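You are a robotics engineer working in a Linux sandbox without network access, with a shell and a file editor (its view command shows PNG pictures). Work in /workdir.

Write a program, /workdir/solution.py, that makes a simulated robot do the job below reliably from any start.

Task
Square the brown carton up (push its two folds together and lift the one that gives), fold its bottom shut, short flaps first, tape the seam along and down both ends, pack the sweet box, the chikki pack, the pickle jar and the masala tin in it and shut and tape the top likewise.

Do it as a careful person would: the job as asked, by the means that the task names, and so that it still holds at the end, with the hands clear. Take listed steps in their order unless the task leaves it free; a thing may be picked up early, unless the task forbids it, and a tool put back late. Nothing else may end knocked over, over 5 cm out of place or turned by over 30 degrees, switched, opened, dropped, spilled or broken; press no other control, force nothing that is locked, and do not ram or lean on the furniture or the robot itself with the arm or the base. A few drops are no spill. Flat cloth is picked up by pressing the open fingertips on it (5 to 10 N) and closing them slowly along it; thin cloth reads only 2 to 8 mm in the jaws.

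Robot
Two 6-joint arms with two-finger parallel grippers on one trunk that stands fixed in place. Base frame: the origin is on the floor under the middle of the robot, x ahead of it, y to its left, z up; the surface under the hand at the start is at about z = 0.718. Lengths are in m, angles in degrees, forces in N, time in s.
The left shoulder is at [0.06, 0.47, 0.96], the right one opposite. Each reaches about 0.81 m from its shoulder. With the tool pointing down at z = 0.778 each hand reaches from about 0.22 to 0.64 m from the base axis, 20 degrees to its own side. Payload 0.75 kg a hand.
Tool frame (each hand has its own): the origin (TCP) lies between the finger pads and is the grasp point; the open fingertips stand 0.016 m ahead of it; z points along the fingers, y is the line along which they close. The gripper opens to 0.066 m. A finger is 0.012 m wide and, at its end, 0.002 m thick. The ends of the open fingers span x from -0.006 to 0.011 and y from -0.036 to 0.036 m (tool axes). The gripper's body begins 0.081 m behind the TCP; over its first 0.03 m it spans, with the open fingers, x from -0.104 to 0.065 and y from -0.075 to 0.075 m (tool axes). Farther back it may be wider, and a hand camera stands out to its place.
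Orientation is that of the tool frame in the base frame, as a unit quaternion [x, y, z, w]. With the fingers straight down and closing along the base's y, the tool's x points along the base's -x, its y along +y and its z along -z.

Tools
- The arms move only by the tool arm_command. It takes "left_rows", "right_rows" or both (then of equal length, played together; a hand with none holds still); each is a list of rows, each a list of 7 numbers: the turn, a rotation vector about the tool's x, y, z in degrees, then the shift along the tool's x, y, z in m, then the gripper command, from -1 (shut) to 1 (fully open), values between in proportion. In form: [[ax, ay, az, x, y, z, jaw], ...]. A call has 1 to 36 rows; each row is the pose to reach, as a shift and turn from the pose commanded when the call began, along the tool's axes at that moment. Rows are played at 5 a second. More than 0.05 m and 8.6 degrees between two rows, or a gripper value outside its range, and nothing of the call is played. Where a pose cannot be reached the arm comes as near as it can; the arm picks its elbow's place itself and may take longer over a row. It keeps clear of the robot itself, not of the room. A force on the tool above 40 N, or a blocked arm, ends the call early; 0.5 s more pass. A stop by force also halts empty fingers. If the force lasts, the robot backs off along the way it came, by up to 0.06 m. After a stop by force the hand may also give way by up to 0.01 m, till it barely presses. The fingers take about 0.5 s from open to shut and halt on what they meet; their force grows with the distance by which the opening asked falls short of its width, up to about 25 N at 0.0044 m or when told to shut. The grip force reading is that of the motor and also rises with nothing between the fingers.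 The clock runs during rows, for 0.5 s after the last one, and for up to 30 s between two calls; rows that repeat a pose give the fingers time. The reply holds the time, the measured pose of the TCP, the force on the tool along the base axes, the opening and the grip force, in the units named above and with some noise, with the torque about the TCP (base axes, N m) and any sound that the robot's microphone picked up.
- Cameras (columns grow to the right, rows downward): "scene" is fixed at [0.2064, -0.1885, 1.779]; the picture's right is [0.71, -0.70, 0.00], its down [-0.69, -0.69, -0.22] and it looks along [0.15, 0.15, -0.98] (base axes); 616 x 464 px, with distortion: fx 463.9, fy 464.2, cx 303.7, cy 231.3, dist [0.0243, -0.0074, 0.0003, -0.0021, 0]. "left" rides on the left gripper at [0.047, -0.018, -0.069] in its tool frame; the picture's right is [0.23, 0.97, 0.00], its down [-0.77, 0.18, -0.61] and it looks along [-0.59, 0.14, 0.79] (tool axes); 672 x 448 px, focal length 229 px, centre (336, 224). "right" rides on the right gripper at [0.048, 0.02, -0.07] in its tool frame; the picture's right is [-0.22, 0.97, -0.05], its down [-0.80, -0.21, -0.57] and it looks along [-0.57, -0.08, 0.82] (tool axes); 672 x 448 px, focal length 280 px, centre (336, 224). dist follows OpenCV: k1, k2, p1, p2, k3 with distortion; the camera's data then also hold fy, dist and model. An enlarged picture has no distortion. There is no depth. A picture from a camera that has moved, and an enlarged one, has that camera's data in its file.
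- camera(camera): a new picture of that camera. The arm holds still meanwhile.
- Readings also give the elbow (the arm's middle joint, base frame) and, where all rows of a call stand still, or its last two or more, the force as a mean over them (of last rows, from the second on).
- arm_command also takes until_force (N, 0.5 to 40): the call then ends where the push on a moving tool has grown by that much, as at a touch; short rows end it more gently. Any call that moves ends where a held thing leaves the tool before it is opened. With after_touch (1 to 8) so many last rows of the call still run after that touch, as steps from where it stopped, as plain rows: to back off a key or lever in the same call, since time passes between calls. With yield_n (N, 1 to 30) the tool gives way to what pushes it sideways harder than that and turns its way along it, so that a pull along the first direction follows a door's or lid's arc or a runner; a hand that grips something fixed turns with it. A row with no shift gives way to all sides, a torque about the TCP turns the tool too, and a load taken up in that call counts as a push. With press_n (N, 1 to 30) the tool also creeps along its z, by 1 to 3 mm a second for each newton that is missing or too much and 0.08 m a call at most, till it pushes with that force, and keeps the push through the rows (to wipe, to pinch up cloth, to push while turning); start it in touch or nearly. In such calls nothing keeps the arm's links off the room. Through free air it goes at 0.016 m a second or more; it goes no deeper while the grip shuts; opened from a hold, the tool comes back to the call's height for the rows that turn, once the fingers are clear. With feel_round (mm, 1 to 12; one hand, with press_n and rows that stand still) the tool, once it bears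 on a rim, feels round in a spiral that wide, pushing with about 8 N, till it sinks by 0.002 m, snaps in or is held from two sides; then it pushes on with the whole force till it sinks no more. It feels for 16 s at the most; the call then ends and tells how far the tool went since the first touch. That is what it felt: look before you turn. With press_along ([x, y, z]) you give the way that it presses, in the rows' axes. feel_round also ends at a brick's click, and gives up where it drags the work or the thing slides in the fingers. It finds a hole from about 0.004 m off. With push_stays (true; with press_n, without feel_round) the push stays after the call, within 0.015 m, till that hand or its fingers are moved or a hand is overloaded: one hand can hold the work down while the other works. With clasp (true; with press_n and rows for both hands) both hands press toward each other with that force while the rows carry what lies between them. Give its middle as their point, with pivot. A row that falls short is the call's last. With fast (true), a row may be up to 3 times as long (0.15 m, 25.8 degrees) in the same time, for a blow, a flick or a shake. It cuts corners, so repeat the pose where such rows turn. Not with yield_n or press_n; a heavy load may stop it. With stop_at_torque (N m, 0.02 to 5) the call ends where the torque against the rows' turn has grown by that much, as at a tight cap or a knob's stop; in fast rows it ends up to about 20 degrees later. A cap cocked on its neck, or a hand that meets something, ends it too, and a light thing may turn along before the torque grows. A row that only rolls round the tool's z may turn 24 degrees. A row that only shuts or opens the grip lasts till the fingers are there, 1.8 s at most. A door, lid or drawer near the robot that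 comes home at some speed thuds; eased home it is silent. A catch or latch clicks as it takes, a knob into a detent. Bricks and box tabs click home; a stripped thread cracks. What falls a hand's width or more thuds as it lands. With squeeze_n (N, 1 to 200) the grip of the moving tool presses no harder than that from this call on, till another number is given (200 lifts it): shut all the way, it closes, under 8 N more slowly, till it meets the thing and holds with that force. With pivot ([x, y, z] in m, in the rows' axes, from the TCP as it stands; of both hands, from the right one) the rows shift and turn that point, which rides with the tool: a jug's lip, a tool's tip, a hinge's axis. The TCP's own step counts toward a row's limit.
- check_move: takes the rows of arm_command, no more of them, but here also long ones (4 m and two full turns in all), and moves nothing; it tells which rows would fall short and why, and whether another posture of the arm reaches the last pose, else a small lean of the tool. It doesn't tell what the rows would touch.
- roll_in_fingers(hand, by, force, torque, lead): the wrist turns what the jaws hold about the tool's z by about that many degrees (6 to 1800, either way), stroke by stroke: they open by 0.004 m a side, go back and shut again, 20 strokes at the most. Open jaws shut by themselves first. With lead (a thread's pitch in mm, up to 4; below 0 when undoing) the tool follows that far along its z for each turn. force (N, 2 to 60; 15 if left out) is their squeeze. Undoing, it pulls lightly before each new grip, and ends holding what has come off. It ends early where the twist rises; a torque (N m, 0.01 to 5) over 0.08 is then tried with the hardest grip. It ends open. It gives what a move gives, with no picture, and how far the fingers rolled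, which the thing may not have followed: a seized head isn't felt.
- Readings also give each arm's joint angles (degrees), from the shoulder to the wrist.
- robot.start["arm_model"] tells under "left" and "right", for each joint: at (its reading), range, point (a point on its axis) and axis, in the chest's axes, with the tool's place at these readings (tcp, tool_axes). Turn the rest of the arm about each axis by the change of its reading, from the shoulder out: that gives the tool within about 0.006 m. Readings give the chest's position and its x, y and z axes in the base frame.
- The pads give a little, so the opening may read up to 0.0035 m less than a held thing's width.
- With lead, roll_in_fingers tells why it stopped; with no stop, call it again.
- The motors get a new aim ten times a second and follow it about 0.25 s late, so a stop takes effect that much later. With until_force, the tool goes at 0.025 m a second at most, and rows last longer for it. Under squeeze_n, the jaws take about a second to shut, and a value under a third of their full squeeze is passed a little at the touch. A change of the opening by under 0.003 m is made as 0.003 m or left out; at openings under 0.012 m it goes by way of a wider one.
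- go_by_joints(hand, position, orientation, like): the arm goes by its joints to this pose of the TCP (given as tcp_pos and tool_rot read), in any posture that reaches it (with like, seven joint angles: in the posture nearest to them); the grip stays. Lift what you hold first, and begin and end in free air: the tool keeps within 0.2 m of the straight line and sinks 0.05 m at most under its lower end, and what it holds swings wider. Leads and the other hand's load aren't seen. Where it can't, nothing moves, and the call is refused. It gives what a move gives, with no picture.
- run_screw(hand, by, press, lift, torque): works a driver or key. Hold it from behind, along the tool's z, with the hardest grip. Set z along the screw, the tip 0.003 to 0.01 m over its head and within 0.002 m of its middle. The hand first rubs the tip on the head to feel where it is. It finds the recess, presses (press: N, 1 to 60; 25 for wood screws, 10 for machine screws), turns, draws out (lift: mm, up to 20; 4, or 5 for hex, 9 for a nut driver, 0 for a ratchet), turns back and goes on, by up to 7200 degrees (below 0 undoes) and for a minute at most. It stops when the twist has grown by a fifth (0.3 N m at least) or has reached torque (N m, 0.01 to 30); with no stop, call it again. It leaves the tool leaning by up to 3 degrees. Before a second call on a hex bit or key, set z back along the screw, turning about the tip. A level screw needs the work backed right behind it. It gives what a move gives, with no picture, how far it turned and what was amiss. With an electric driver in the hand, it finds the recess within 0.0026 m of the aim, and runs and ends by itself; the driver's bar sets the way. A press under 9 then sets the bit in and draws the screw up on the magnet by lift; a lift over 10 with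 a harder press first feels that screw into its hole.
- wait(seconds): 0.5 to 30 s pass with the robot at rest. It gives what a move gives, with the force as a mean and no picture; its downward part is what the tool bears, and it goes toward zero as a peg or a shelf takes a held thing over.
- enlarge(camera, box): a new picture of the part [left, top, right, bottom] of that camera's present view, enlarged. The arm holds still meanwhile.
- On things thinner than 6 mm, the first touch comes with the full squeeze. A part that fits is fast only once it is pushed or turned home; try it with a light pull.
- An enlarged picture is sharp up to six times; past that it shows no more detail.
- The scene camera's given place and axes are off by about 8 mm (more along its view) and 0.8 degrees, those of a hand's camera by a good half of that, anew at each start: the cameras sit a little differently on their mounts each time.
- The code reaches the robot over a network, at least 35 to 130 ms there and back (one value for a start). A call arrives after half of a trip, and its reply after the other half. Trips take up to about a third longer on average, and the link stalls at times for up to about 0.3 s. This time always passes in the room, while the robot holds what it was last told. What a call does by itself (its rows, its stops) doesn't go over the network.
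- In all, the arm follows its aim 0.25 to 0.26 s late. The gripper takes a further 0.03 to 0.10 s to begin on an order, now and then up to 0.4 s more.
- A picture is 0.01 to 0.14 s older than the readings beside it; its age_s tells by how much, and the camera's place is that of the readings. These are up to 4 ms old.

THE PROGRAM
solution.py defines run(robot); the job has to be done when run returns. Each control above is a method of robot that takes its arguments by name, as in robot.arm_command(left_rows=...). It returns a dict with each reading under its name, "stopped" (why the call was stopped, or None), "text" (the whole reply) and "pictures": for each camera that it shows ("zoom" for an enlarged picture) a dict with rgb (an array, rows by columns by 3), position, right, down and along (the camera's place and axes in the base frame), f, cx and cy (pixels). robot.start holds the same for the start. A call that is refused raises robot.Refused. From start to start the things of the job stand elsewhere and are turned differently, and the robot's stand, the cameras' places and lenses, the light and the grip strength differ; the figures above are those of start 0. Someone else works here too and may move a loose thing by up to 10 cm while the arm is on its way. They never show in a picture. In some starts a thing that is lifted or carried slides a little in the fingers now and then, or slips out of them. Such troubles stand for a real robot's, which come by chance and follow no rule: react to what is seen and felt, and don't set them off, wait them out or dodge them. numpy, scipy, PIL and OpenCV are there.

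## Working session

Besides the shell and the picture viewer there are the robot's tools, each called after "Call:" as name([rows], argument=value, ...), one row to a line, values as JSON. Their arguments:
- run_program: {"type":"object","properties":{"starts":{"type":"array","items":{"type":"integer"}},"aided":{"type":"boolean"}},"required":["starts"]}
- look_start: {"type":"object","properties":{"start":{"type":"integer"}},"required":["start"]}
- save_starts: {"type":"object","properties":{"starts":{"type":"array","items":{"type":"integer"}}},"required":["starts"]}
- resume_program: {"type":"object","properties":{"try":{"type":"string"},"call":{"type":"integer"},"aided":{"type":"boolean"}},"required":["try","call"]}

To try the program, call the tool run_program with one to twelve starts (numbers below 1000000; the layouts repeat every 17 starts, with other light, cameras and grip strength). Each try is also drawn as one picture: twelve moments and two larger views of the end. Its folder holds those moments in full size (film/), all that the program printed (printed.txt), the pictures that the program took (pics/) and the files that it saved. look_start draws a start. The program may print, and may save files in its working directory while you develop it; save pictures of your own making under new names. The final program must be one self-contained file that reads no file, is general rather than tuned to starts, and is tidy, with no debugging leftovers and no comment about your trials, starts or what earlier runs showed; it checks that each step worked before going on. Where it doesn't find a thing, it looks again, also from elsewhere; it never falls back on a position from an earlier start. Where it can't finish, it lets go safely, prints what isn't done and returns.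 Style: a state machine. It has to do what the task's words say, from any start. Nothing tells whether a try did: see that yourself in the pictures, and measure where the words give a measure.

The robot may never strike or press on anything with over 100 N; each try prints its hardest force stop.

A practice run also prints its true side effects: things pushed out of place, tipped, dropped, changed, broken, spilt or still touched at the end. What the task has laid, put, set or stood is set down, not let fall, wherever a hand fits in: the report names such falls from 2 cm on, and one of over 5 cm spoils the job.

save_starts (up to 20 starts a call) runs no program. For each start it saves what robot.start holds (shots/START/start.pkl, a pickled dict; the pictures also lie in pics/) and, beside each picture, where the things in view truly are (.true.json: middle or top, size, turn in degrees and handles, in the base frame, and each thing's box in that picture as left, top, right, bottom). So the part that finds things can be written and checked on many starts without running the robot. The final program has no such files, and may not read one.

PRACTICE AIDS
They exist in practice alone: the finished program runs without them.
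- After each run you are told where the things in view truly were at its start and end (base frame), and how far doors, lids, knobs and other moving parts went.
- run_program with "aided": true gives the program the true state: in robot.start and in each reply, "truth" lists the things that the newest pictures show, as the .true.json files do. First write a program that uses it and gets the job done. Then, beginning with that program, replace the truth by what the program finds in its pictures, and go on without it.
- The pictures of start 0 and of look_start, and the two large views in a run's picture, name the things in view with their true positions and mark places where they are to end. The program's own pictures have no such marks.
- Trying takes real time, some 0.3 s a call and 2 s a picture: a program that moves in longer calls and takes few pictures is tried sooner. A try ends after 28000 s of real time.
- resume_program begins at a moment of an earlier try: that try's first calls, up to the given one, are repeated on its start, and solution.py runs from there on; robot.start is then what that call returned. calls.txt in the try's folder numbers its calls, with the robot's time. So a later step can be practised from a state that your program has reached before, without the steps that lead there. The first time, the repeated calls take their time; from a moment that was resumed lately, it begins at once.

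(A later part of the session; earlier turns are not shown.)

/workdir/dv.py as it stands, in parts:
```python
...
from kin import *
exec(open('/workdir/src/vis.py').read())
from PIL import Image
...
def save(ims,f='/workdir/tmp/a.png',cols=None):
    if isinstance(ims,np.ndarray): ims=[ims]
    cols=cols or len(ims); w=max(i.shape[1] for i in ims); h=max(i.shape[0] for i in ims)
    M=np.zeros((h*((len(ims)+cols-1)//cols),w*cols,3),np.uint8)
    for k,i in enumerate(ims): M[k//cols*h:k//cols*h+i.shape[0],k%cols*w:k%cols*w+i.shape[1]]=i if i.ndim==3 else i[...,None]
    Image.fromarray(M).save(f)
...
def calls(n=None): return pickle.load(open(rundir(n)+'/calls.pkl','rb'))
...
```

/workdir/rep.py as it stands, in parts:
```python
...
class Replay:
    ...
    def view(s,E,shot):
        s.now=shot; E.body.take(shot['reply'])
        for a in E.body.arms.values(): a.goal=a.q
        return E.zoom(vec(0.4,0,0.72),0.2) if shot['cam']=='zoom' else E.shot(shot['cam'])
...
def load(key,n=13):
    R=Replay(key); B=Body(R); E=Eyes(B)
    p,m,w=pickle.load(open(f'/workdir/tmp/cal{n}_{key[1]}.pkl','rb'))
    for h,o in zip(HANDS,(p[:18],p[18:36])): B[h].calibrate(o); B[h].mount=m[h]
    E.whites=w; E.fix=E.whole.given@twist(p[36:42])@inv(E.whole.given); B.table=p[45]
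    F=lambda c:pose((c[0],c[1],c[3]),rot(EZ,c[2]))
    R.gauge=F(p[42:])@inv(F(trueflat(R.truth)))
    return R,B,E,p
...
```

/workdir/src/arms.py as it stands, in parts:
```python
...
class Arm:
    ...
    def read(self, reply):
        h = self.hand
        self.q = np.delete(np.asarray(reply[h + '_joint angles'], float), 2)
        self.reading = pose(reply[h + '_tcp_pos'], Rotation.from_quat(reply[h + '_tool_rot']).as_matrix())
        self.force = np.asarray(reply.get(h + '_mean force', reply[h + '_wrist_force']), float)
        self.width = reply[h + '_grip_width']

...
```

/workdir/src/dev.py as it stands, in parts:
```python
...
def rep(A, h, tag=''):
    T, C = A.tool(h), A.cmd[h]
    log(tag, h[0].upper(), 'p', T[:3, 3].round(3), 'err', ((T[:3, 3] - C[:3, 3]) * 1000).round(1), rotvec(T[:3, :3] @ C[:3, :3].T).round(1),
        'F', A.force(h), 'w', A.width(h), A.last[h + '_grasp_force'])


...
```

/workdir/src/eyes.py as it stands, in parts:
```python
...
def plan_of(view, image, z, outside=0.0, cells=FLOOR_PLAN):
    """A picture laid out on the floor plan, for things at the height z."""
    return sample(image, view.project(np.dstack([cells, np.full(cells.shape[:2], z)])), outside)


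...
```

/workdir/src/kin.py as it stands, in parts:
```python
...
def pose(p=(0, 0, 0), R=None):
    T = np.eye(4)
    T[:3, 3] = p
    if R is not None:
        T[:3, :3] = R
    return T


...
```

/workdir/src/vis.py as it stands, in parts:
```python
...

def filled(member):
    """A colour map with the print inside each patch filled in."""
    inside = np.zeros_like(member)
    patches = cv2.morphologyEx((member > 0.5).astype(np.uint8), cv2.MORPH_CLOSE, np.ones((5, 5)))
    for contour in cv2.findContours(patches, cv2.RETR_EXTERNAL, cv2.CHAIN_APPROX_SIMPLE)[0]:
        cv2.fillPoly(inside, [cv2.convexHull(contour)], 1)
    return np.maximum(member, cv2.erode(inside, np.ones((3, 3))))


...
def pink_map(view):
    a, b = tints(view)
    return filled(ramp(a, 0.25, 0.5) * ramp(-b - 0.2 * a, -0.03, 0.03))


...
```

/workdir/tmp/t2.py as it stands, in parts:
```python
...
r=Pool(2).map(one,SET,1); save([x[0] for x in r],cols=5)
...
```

View /workdir/tmp/c.png

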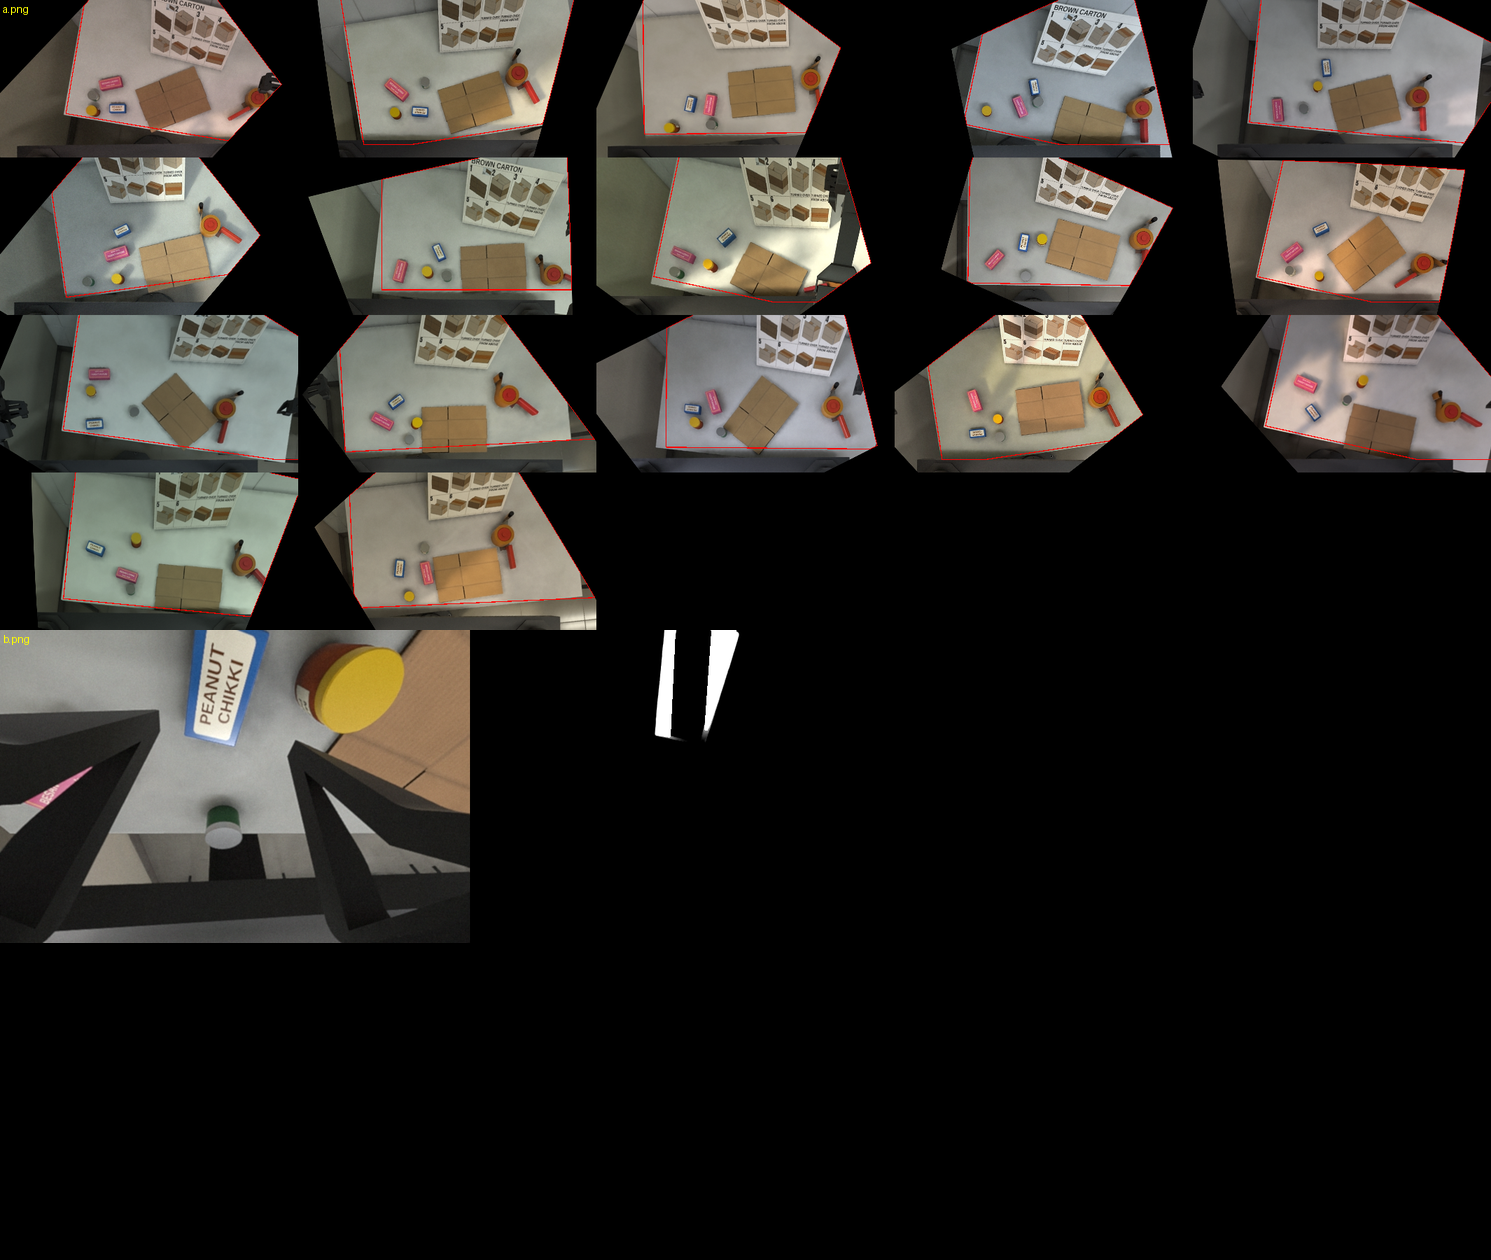

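```bash
cd /workdir && export OMP_NUM_THREADS=1 OPENBLAS_NUM_THREADS=1
cp tmp/t2.py tmp/det.py
python3 - <<'EOF'
s=open('/workdir/src/vis.py').read()
s=s.replace('def filled(member):','def filled(view, member):').replace("filled(ramp","filled(view, ramp").replace("""    patches = cv2.morphologyEx((member > 0.5).astype(np.uint8), cv2.MORPH_CLOSE, np.ones((5, 5)))
""","""    span = int(0.02 * view.focal[0] / max(view.pose[2, 3] - 0.75, 0.1)) * 2 + 1
    patches = cv2.morphologyEx(cv2.medianBlur((member > 0.5) & (1 - view.hidden), 3), cv2.MORPH_CLOSE, np.ones((span, span)))
""")
open('/workdir/src/vis.py','w').write(s)
EOF
cat > tmp/t.py <<'EOF'
import sys; sys.path.insert(0,'/workdir')
from rep import *
print([(i,r['heard']) for i,(n,k,r) in enumerate(calls(60)) if r.get('heard')]); print([k for k in calls(60)[5][2]])
R,B,E,p=load((64,12),8); view=R.view(E,R.shots[0]); z=B.table
light = plan_of(view, view.rgb.mean(2), z)
slopes = np.stack(np.gradient(cv2.GaussianBlur(light / np.percentile(light, 90), (0, 0), 1)), -1)
slopes *= cv2.erode(1 - plan_of(view, view.hidden, z, 1), np.ones((7, 7)))[..., None]
save([np.clip(128+slopes[::-1,::-1,i]*1200,0,255).astype(np.uint8) for i in (0,1)])
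EOF
python3 tmp/t.py; grep -v TEXT runs/060_start2/log.txt | sed -n '16,60p' | cut -c1-110
```

```text
[(31, 'rip'), (32, 'snap, rip'), (33, 'rip'), (34, 'rip'), (44, 'rip'), (45, 'rip'), (46, 'rip'), (49, 'rip'), (50, 'rip, rip, rip'), (51, 'rip, rip, rip'), (59, 'rip'), (60, 'rip'), (63, 'rip'), (68, 'snap')]
['stopped', 'text', 'time_s', 'left_tcp_pos', 'left_tool_rot', 'left_wrist_force', 'left_ft_torque', 'left_grip_width', 'left_grasp_force', 'left_joint angles', 'left_elbow', 'right_tcp_pos', 'right_tool_rot', 'right_wrist_force', 'right_ft_torque', 'right_grip_width', 'right_grasp_force', 'right_joint angles', 'right_elbow', "left joints allow a turn about the tool's z of", "right joints allow a turn about the tool's z of", 'chest position', 'chest axes', 'truth', 'pictures']
[415] (150, 10, 25, 0, 0) [149.  -0.  11.] 89 [148.  -2. 163.] 0.0219  c=[0.359, -0.061, 0.769] yaw=159.0 
[416] (140, -52, 40, 0, 0) [139.  -2. -53.] 88 [178.  -2.  93.] 0.0219  c=[0.359, -0.061, 0.769] yaw=159.0 
[416] hold [-0.3 -1.9  0.2 -0.2 -1.7  0.4] 0.6 88
[417] (130, -52, 42, 0, 0) [130.  -1. -54.] 90 [175.  -0.  90.] 0.0219  c=[0.359, -0.061, 0.769] yaw=159.0 
[420] (126, -52, 42, -11, 0) [105.   1. -58.] 90 [161.   2.  85.] 0.0234  c=[0.359, -0.061, 0.769] yaw=159.0 
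[421] (126, -36, 42, -11, 0) [102.   0. -43.] 89 [160.   3.  99.] 0.0236  c=[0.359, -0.061, 0.769] yaw=159.0 
[422] (126, -20, 42, -11, 0) [102.   2. -26.] 89 [159.   4. 116.] 0.0236  c=[0.359, -0.061, 0.769] yaw=159.0 
[423] (126, -4, 42, -11, 0) [102.   1. -10.] 89 [159.   4. 132.] 0.0236  c=[0.359, -0.061, 0.769] yaw=159.0 
[424] (134, -4, 40, 0, 0) [129.  -1.  -8.] 89 [172.  -0. 134.] 0.0219  c=[0.359, -0.061, 0.769] yaw=159.0 
[425] (130, 24, 35, 0, 0) [130.  -1.  20.] 89 [159.   0. 166.] 0.0219  c=[0.359, -0.061, 0.769] yaw=159.0 
[426] (104, 24, 33, 0, 0) [104.  -0.  21.] 89 [126.   1. 168.] 0.0219  c=[0.359, -0.061, 0.769] yaw=159.0 
[426] hold [ 2.6 -0.6  0.  -0.5 -0.4  0.5] 1.0 89
[429] (104, 18, 33, 0, 0) [103.  -2.  18.] 90 [124.  -0. 168.] 0.0219  c=[0.359, -0.061, 0.769] yaw=159.0 
[432] (104, 14, 33, 0, -7) [104.  -4.  14.] 90 [126.  -2. 164.] 0.0219  c=[0.359, -0.061, 0.769] yaw=159.0 
[433] (85, 14, 33, 0, -7) [91. -5. 12.] 89 [110.  -2. 161.] 0.0219  c=[0.359, -0.061, 0.769] yaw=159.0 
[434] (65, 14, 33, 0, -7) [70. -4. 12.] 90 [ 90.  -2. 161.] 0.0219  c=[0.359, -0.061, 0.769] yaw=159.0 
[435] (45, 14, 33, 0, -7) [50. -3. 12.] 90 [ 70.  -2. 161.] 0.0219  c=[0.359, -0.061, 0.769] yaw=159.0 
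[436] lifted BBF=90 BTF=90 FBF=90 FTF=90 LBF=90? LTF=93 LW=88? RBF=93 RTF=93  c=[0.359, -0.061, 0.769] yaw=159
[437] pressed BBF=90 BTF=90 FBF=90 FTF=90 LBF=90? LTF=93 LW=88? RBF=93 RTF=93  c=[0.359, -0.061, 0.769] yaw=15
[438] (0, 14, 33, 0, -7) [ 5. -3. 12.] 90 [ 25.  -2. 161.] 0.0219  c=[0.359, -0.061, 0.769] yaw=159.0 
[439] (-50, 14, 28, 0, -7) [-46.  -3.  12.] 90 [-38.  -2. 163.] 0.0219  c=[0.359, -0.061, 0.769] yaw=159.0 
[440] (-104, 14, 22, 0, -7) [-99.  -3.  13.] 90 [-107.   -2.  162.] 0.0219  c=[0.359, -0.061, 0.769] yaw=159.0
[441] (-104, 24, 20, 0, 0) [-105.   -2.   21.] 90 [-117.   -3.  170.] 0.0219  c=[0.359, -0.061, 0.769] yaw=159
[442] (-134, 24, -10, 0, 0) [-136.   -3.   21.] 90 [-221.   -3.  145.] 0.0219  c=[0.359, -0.061, 0.769] yaw=15
[443] (-134, -8, -22, 0, 0) [-135.   -3.  -10.] 90 [-245.   -5.   94.] 0.0219  c=[0.359, -0.061, 0.769] yaw=15
[443] hold [-0.1 -0.8  2.1 -0.   0.3  0.1] 0.3 90
[445] (-131, -8, -22, 0, 0) [-132.   -1.   -9.] 90 [-241.   -0.   95.] 0.0219  c=[0.359, -0.061, 0.769] yaw=15
[448] (-126, -8, -22.11111111111111, 8, 0) [-122.    0.   -6.] 90 [-234.    1.   94.] 0.022  c=[0.359, -0.061,
[449] (-126, -16, -21.22222222222222, 8, 0) [-121.   -0.  -14.] 90 [-233.    1.   87.] 0.0222  c=[0.359, -0.06
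[450] (-126, -24, -20.333333333333332, 8, 0) [-121.    0.  -19.] 90 [-231.    2.   83.] 0.0222  c=[0.359, -0.0
[451] (-126, -32, -19.444444444444443, 8, 0) [-121.    1.  -27.] 90 [-229.    1.   77.] 0.0222  c=[0.359, -0.0
[452] (-126, -40, -18.555555555555557, 8, 0) [-120.    1.  -33.] 90 [-226.    1.   72.] 0.0222  c=[0.359, -0.0
[453] (-126, -46, -17.88888888888889, 8, 0) [-120.    2.  -41.] 90 [-225.    2.   65.] 0.0222  c=[0.359, -0.06
[454] MARK end
[455] (-126, -46, -10, 8, 0) [-117.   -1.  -45.] 90 [-206.    1.   74.] 0.0226  c=[0.359, -0.061, 0.769] yaw=1
[456] (-126, -46, -5, 8, 0) [-116.   -1.  -44.] 89 [-195.    2.   81.] 0.0226  c=[0.359, -0.061, 0.769] yaw=15
[457] (-126, -46, 0, 8, 0) [-114.    0.  -44.] 90 [-183.    2.   87.] 0.0226  c=[0.359, -0.061, 0.769] yaw=159
[458] (-145, -46, 10, 0, 0) [-148.    0.  -49.] 90 [-186.    1.   93.] 0.0226  c=[0.359, -0.061, 0.769] yaw=15
[459] (-160, 0, 15, 0, 0) [-161.   -2.   -5.] 90 [-186.   -1.  140.] 0.0226  c=[0.359, -0.061, 0.769] yaw=159.
[460] (-160, 60, 25, 0, 0) [-160.   -3.   56.] 89 [-161.   -0.  203.] 0.0226  c=[0.359, -0.061, 0.769] yaw=159
[464] end BBF=90? BTF=90 FBF=90? FTF=90 LBF=90? LTF=93 LW=88 RBF=93? RTF=93  c=[0.359, -0.061, 0.769] yaw=159.
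[465] MARK cut
```

View /workdir/tmp/a.png

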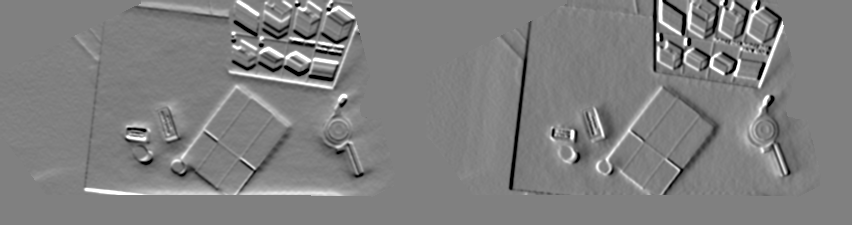

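```bash
cd /workdir && ls -la . src exp tmp | head -250
```

```text
.:
total 132
drwxr-xr-x 10 agent agent  4096 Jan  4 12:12 .
drwxr-xr-x 22 root  root   4096 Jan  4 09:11 ..
-rw-r--r--  1 agent agent  1639 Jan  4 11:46 dry.py
-rw-r--r--  1 agent agent   287 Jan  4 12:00 dry2.py
-rw-r--r--  1 agent agent  4270 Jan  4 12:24 dv.py
drwxr-xr-x  2 agent agent  4096 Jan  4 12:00 exp
-rwxr-xr-x  1 agent agent   593 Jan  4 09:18 mk.py
-rwxr-xr-x  1 agent agent   587 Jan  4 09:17 mont.py
drwxr-xr-x  3 agent agent  4096 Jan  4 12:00 old
drwxr-xr-x  2 agent agent  4096 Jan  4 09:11 pics
-rw-r--r--  1 agent agent  2833 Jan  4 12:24 rep.py
drwxr-xr-x 81 agent agent  4096 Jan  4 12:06 runs
drwxr-xr-x 25 agent agent  4096 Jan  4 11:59 shots
-rwxr-xr-x  1 agent agent   391 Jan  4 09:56 show.sh
-rw-r--r--  1 agent agent 41488 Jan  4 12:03 solution.py
drwxr-xr-x  2 agent agent  4096 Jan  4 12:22 src
drwxr-xr-x  3 agent agent  4096 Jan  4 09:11 start0
drwxr-xr-x  2 agent agent  4096 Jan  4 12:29 tmp
-rwxr-xr-x  1 agent agent   580 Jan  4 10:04 tr.py

exp:
total 172
drwxr-xr-x  2 agent agent 4096 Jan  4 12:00 .
drwxr-xr-x 10 agent agent 4096 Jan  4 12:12 ..
-rw-r--r--  1 agent agent 1507 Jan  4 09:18 e1.py
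-rw-r--r--  1 agent agent 1459 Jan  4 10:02 e10.py
-rw-r--r--  1 agent agent 1266 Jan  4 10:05 e11.py
-rw-r--r--  1 agent agent 1800 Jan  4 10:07 e12.py
-rw-r--r--  1 agent agent  804 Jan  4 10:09 e13.py
-rw-r--r--  1 agent agent 2561 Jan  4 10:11 e14.py
-rw-r--r--  1 agent agent 1251 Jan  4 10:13 e15.py
-rw-r--r--  1 agent agent 2361 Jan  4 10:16 e16.py
-rw-r--r--  1 agent agent 1819 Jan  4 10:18 e17.py
-rw-r--r--  1 agent agent 1045 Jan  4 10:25 e18.py
-rw-r--r--  1 agent agent  993 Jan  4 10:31 e19.py
-rw-r--r--  1 agent agent 1477 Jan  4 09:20 e2.py
-rw-r--r--  1 agent agent 1158 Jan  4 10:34 e20.py
-rw-r--r--  1 agent agent 1551 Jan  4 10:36 e21.py
-rw-r--r--  1 agent agent 2244 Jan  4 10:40 e22.py
-rw-r--r--  1 agent agent 1263 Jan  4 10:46 e23.py
-rw-r--r--  1 agent agent 1273 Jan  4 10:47 e24.py
-rw-r--r--  1 agent agent 3689 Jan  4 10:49 e25.py
-rw-r--r--  1 agent agent  685 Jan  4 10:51 e26.py
-rw-r--r--  1 agent agent  811 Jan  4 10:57 e27.py
-rw-r--r--  1 agent agent 1478 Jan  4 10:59 e28.py
-rw-r--r--  1 agent agent  471 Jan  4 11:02 e29.py
-rw-r--r--  1 agent agent 1448 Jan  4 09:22 e3.py
-rw-r--r--  1 agent agent  822 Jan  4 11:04 e30.py
-rw-r--r--  1 agent agent 2008 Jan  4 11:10 e31.py
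-rw-r--r--  1 agent agent 1670 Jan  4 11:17 e32.py
-rw-r--r--  1 agent agent 1081 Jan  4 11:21 e33.py
-rw-r--r--  1 agent agent 2439 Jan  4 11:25 e34.py
-rw-r--r--  1 agent agent 2100 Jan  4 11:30 e35.py
-rw-r--r--  1 agent agent 5001 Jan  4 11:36 e36.py
-rw-r--r--  1 agent agent 2110 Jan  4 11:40 e37.py
-rw-r--r--  1 agent agent 4062 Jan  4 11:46 e38.py
-rw-r--r--  1 agent agent  253 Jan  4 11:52 e39.py
-rw-r--r--  1 agent agent 1601 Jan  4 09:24 e4.py
-rw-r--r--  1 agent agent 2088 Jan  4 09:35 e5.py
-rw-r--r--  1 agent agent 2057 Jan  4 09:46 e6.py
-rw-r--r--  1 agent agent 1336 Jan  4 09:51 e7.py
-rw-r--r--  1 agent agent 1477 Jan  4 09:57 e8.py
-rw-r--r--  1 agent agent 1865 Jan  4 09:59 e9.py
-rw-r--r--  1 agent agent 2577 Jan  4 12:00 s1.py

src:
total 80
drwxr-xr-x  2 agent agent  4096 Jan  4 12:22 .
drwxr-xr-x 10 agent agent  4096 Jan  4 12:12 ..
-rw-r--r--  1 agent agent 14826 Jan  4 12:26 arms.py
-rw-r--r--  1 agent agent  2668 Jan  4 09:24 arms0.py
-rw-r--r--  1 agent agent  9266 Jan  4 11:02 dev.py
-rw-r--r--  1 agent agent  5614 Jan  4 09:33 devcal.py
-rw-r--r--  1 agent agent 15747 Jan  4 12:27 eyes.py
-rw-r--r--  1 agent agent  3786 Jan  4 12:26 kin.py
-rw-r--r--  1 agent agent 11855 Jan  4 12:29 vis.py

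tmp:
total 45604
drwxr-xr-x  2 agent agent    4096 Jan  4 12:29 .
drwxr-xr-x 10 agent agent    4096 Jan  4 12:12 ..
-rw-r--r--  1 agent agent  113962 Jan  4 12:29 a.png
-rw-r--r--  1 agent agent  412190 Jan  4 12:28 b.png
-rw-r--r--  1 agent agent 1160508 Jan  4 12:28 c.png
-rw-r--r--  1 agent agent    1346 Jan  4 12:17 c.py
-rw-r--r--  1 agent agent  981514 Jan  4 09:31 cal1.pkl
-rw-r--r--  1 agent agent    1956 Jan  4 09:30 cal1.py
-rw-r--r--  1 agent agent    1025 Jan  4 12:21 cal13_0.pkl
-rw-r--r--  1 agent agent    1025 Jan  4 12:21 cal13_1.pkl
-rw-r--r--  1 agent agent    1025 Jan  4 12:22 cal13_10.pkl
-rw-r--r--  1 agent agent    1025 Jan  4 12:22 cal13_11.pkl
-rw-r--r--  1 agent agent    1025 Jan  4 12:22 cal13_12.pkl
-rw-r--r--  1 agent agent    1025 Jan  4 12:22 cal13_13.pkl
-rw-r--r--  1 agent agent    1025 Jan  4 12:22 cal13_14.pkl
-rw-r--r--  1 agent agent    1025 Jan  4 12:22 cal13_15.pkl
-rw-r--r--  1 agent agent    1025 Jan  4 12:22 cal13_16.pkl
-rw-r--r--  1 agent agent    1025 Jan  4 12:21 cal13_25.pkl
-rw-r--r--  1 agent agent    1025 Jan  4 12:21 cal13_3.pkl
-rw-r--r--  1 agent agent    1025 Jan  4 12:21 cal13_36.pkl
-rw-r--r--  1 agent agent    1025 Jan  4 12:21 cal13_4.pkl
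-rw-r--r--  1 agent agent    1025 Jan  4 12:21 cal13_5.pkl
-rw-r--r--  1 agent agent    1025 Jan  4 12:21 cal13_6.pkl
-rw-r--r--  1 agent agent    1025 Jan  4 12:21 cal13_7.pkl
-rw-r--r--  1 agent agent    1025 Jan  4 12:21 cal13_9.pkl
-rw-r--r--  1 agent agent    2814 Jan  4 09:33 cal2.py
-rw-r--r--  1 agent agent    1025 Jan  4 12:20 cal8_0.pkl
-rw-r--r--  1 agent agent    1025 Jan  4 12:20 cal8_1.pkl
-rw-r--r--  1 agent agent    1025 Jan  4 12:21 cal8_10.pkl
-rw-r--r--  1 agent agent    1025 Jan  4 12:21 cal8_11.pkl
-rw-r--r--  1 agent agent    1025 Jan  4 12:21 cal8_12.pkl
-rw-r--r--  1 agent agent    1025 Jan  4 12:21 cal8_13.pkl
-rw-r--r--  1 agent agent    1025 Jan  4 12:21 cal8_14.pkl
-rw-r--r--  1 agent agent    1025 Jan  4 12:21 cal8_15.pkl
-rw-r--r--  1 agent agent    1025 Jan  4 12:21 cal8_16.pkl
-rw-r--r--  1 agent agent    1025 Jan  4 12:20 cal8_25.pkl
-rw-r--r--  1 agent agent    1025 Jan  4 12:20 cal8_3.pkl
-rw-r--r--  1 agent agent    1025 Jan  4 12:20 cal8_36.pkl
-rw-r--r--  1 agent agent    1025 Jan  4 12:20 cal8_4.pkl
-rw-r--r--  1 agent agent    1025 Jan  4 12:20 cal8_5.pkl
-rw-r--r--  1 agent agent    1025 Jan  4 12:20 cal8_6.pkl
-rw-r--r--  1 agent agent    1025 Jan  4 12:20 cal8_7.pkl
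-rw-r--r--  1 agent agent    1025 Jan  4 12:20 cal8_9.pkl
-rw-r--r--  1 agent agent 2338935 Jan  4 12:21 cal_0.png
-rw-r--r--  1 agent agent 2189465 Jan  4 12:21 cal_1.png
-rw-r--r--  1 agent agent 2037438 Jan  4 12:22 cal_10.png
-rw-r--r--  1 agent agent 2233008 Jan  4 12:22 cal_11.png
-rw-r--r--  1 agent agent 2333709 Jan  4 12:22 cal_12.png
-rw-r--r--  1 agent agent 2128220 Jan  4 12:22 cal_13.png
-rw-r--r--  1 agent agent 2068159 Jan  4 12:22 cal_14.png
-rw-r--r--  1 agent agent 2237846 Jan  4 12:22 cal_15.png
-rw-r--r--  1 agent agent 2097463 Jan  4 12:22 cal_16.png
-rw-r--r--  1 agent agent 2388469 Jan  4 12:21 cal_25.png
-rw-r--r--  1 agent agent 2208464 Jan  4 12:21 cal_3.png
-rw-r--r--  1 agent agent 2340117 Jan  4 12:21 cal_36.png
-rw-r--r--  1 agent agent 2096778 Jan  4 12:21 cal_4.png
-rw-r--r--  1 agent agent 2225849 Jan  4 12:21 cal_5.png
-rw-r--r--  1 agent agent 2187189 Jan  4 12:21 cal_6.png
-rw-r--r--  1 agent agent 2054260 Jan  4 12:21 cal_7.png
-rw-r--r--  1 agent agent 2177857 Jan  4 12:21 cal_9.png
-rw-r--r--  1 agent agent    1938 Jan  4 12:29 det.py
lrwxrwxrwx  1 agent agent       8 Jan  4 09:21 dv.py -> ../dv.py
-rw-r--r--  1 agent agent  108483 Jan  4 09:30 fing.pkl
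-rw-r--r--  1 agent agent    2632 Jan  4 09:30 fing.py
-rw-r--r--  1 agent agent    1076 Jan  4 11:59 layouts.py
-rw-r--r--  1 agent agent 2334969 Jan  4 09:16 m0.png
-rw-r--r--  1 agent agent 2201710 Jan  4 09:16 m1.png
-rw-r--r--  1 agent agent 1798935 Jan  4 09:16 m2.png
-rw-r--r--  1 agent agent     590 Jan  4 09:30 mounts.pkl
-rw-r--r--  1 agent agent    1681 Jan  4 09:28 servo.py
-rw-r--r--  1 agent agent     550 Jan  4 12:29 t.py
-rw-r--r--  1 agent agent    1938 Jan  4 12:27 t2.py
```

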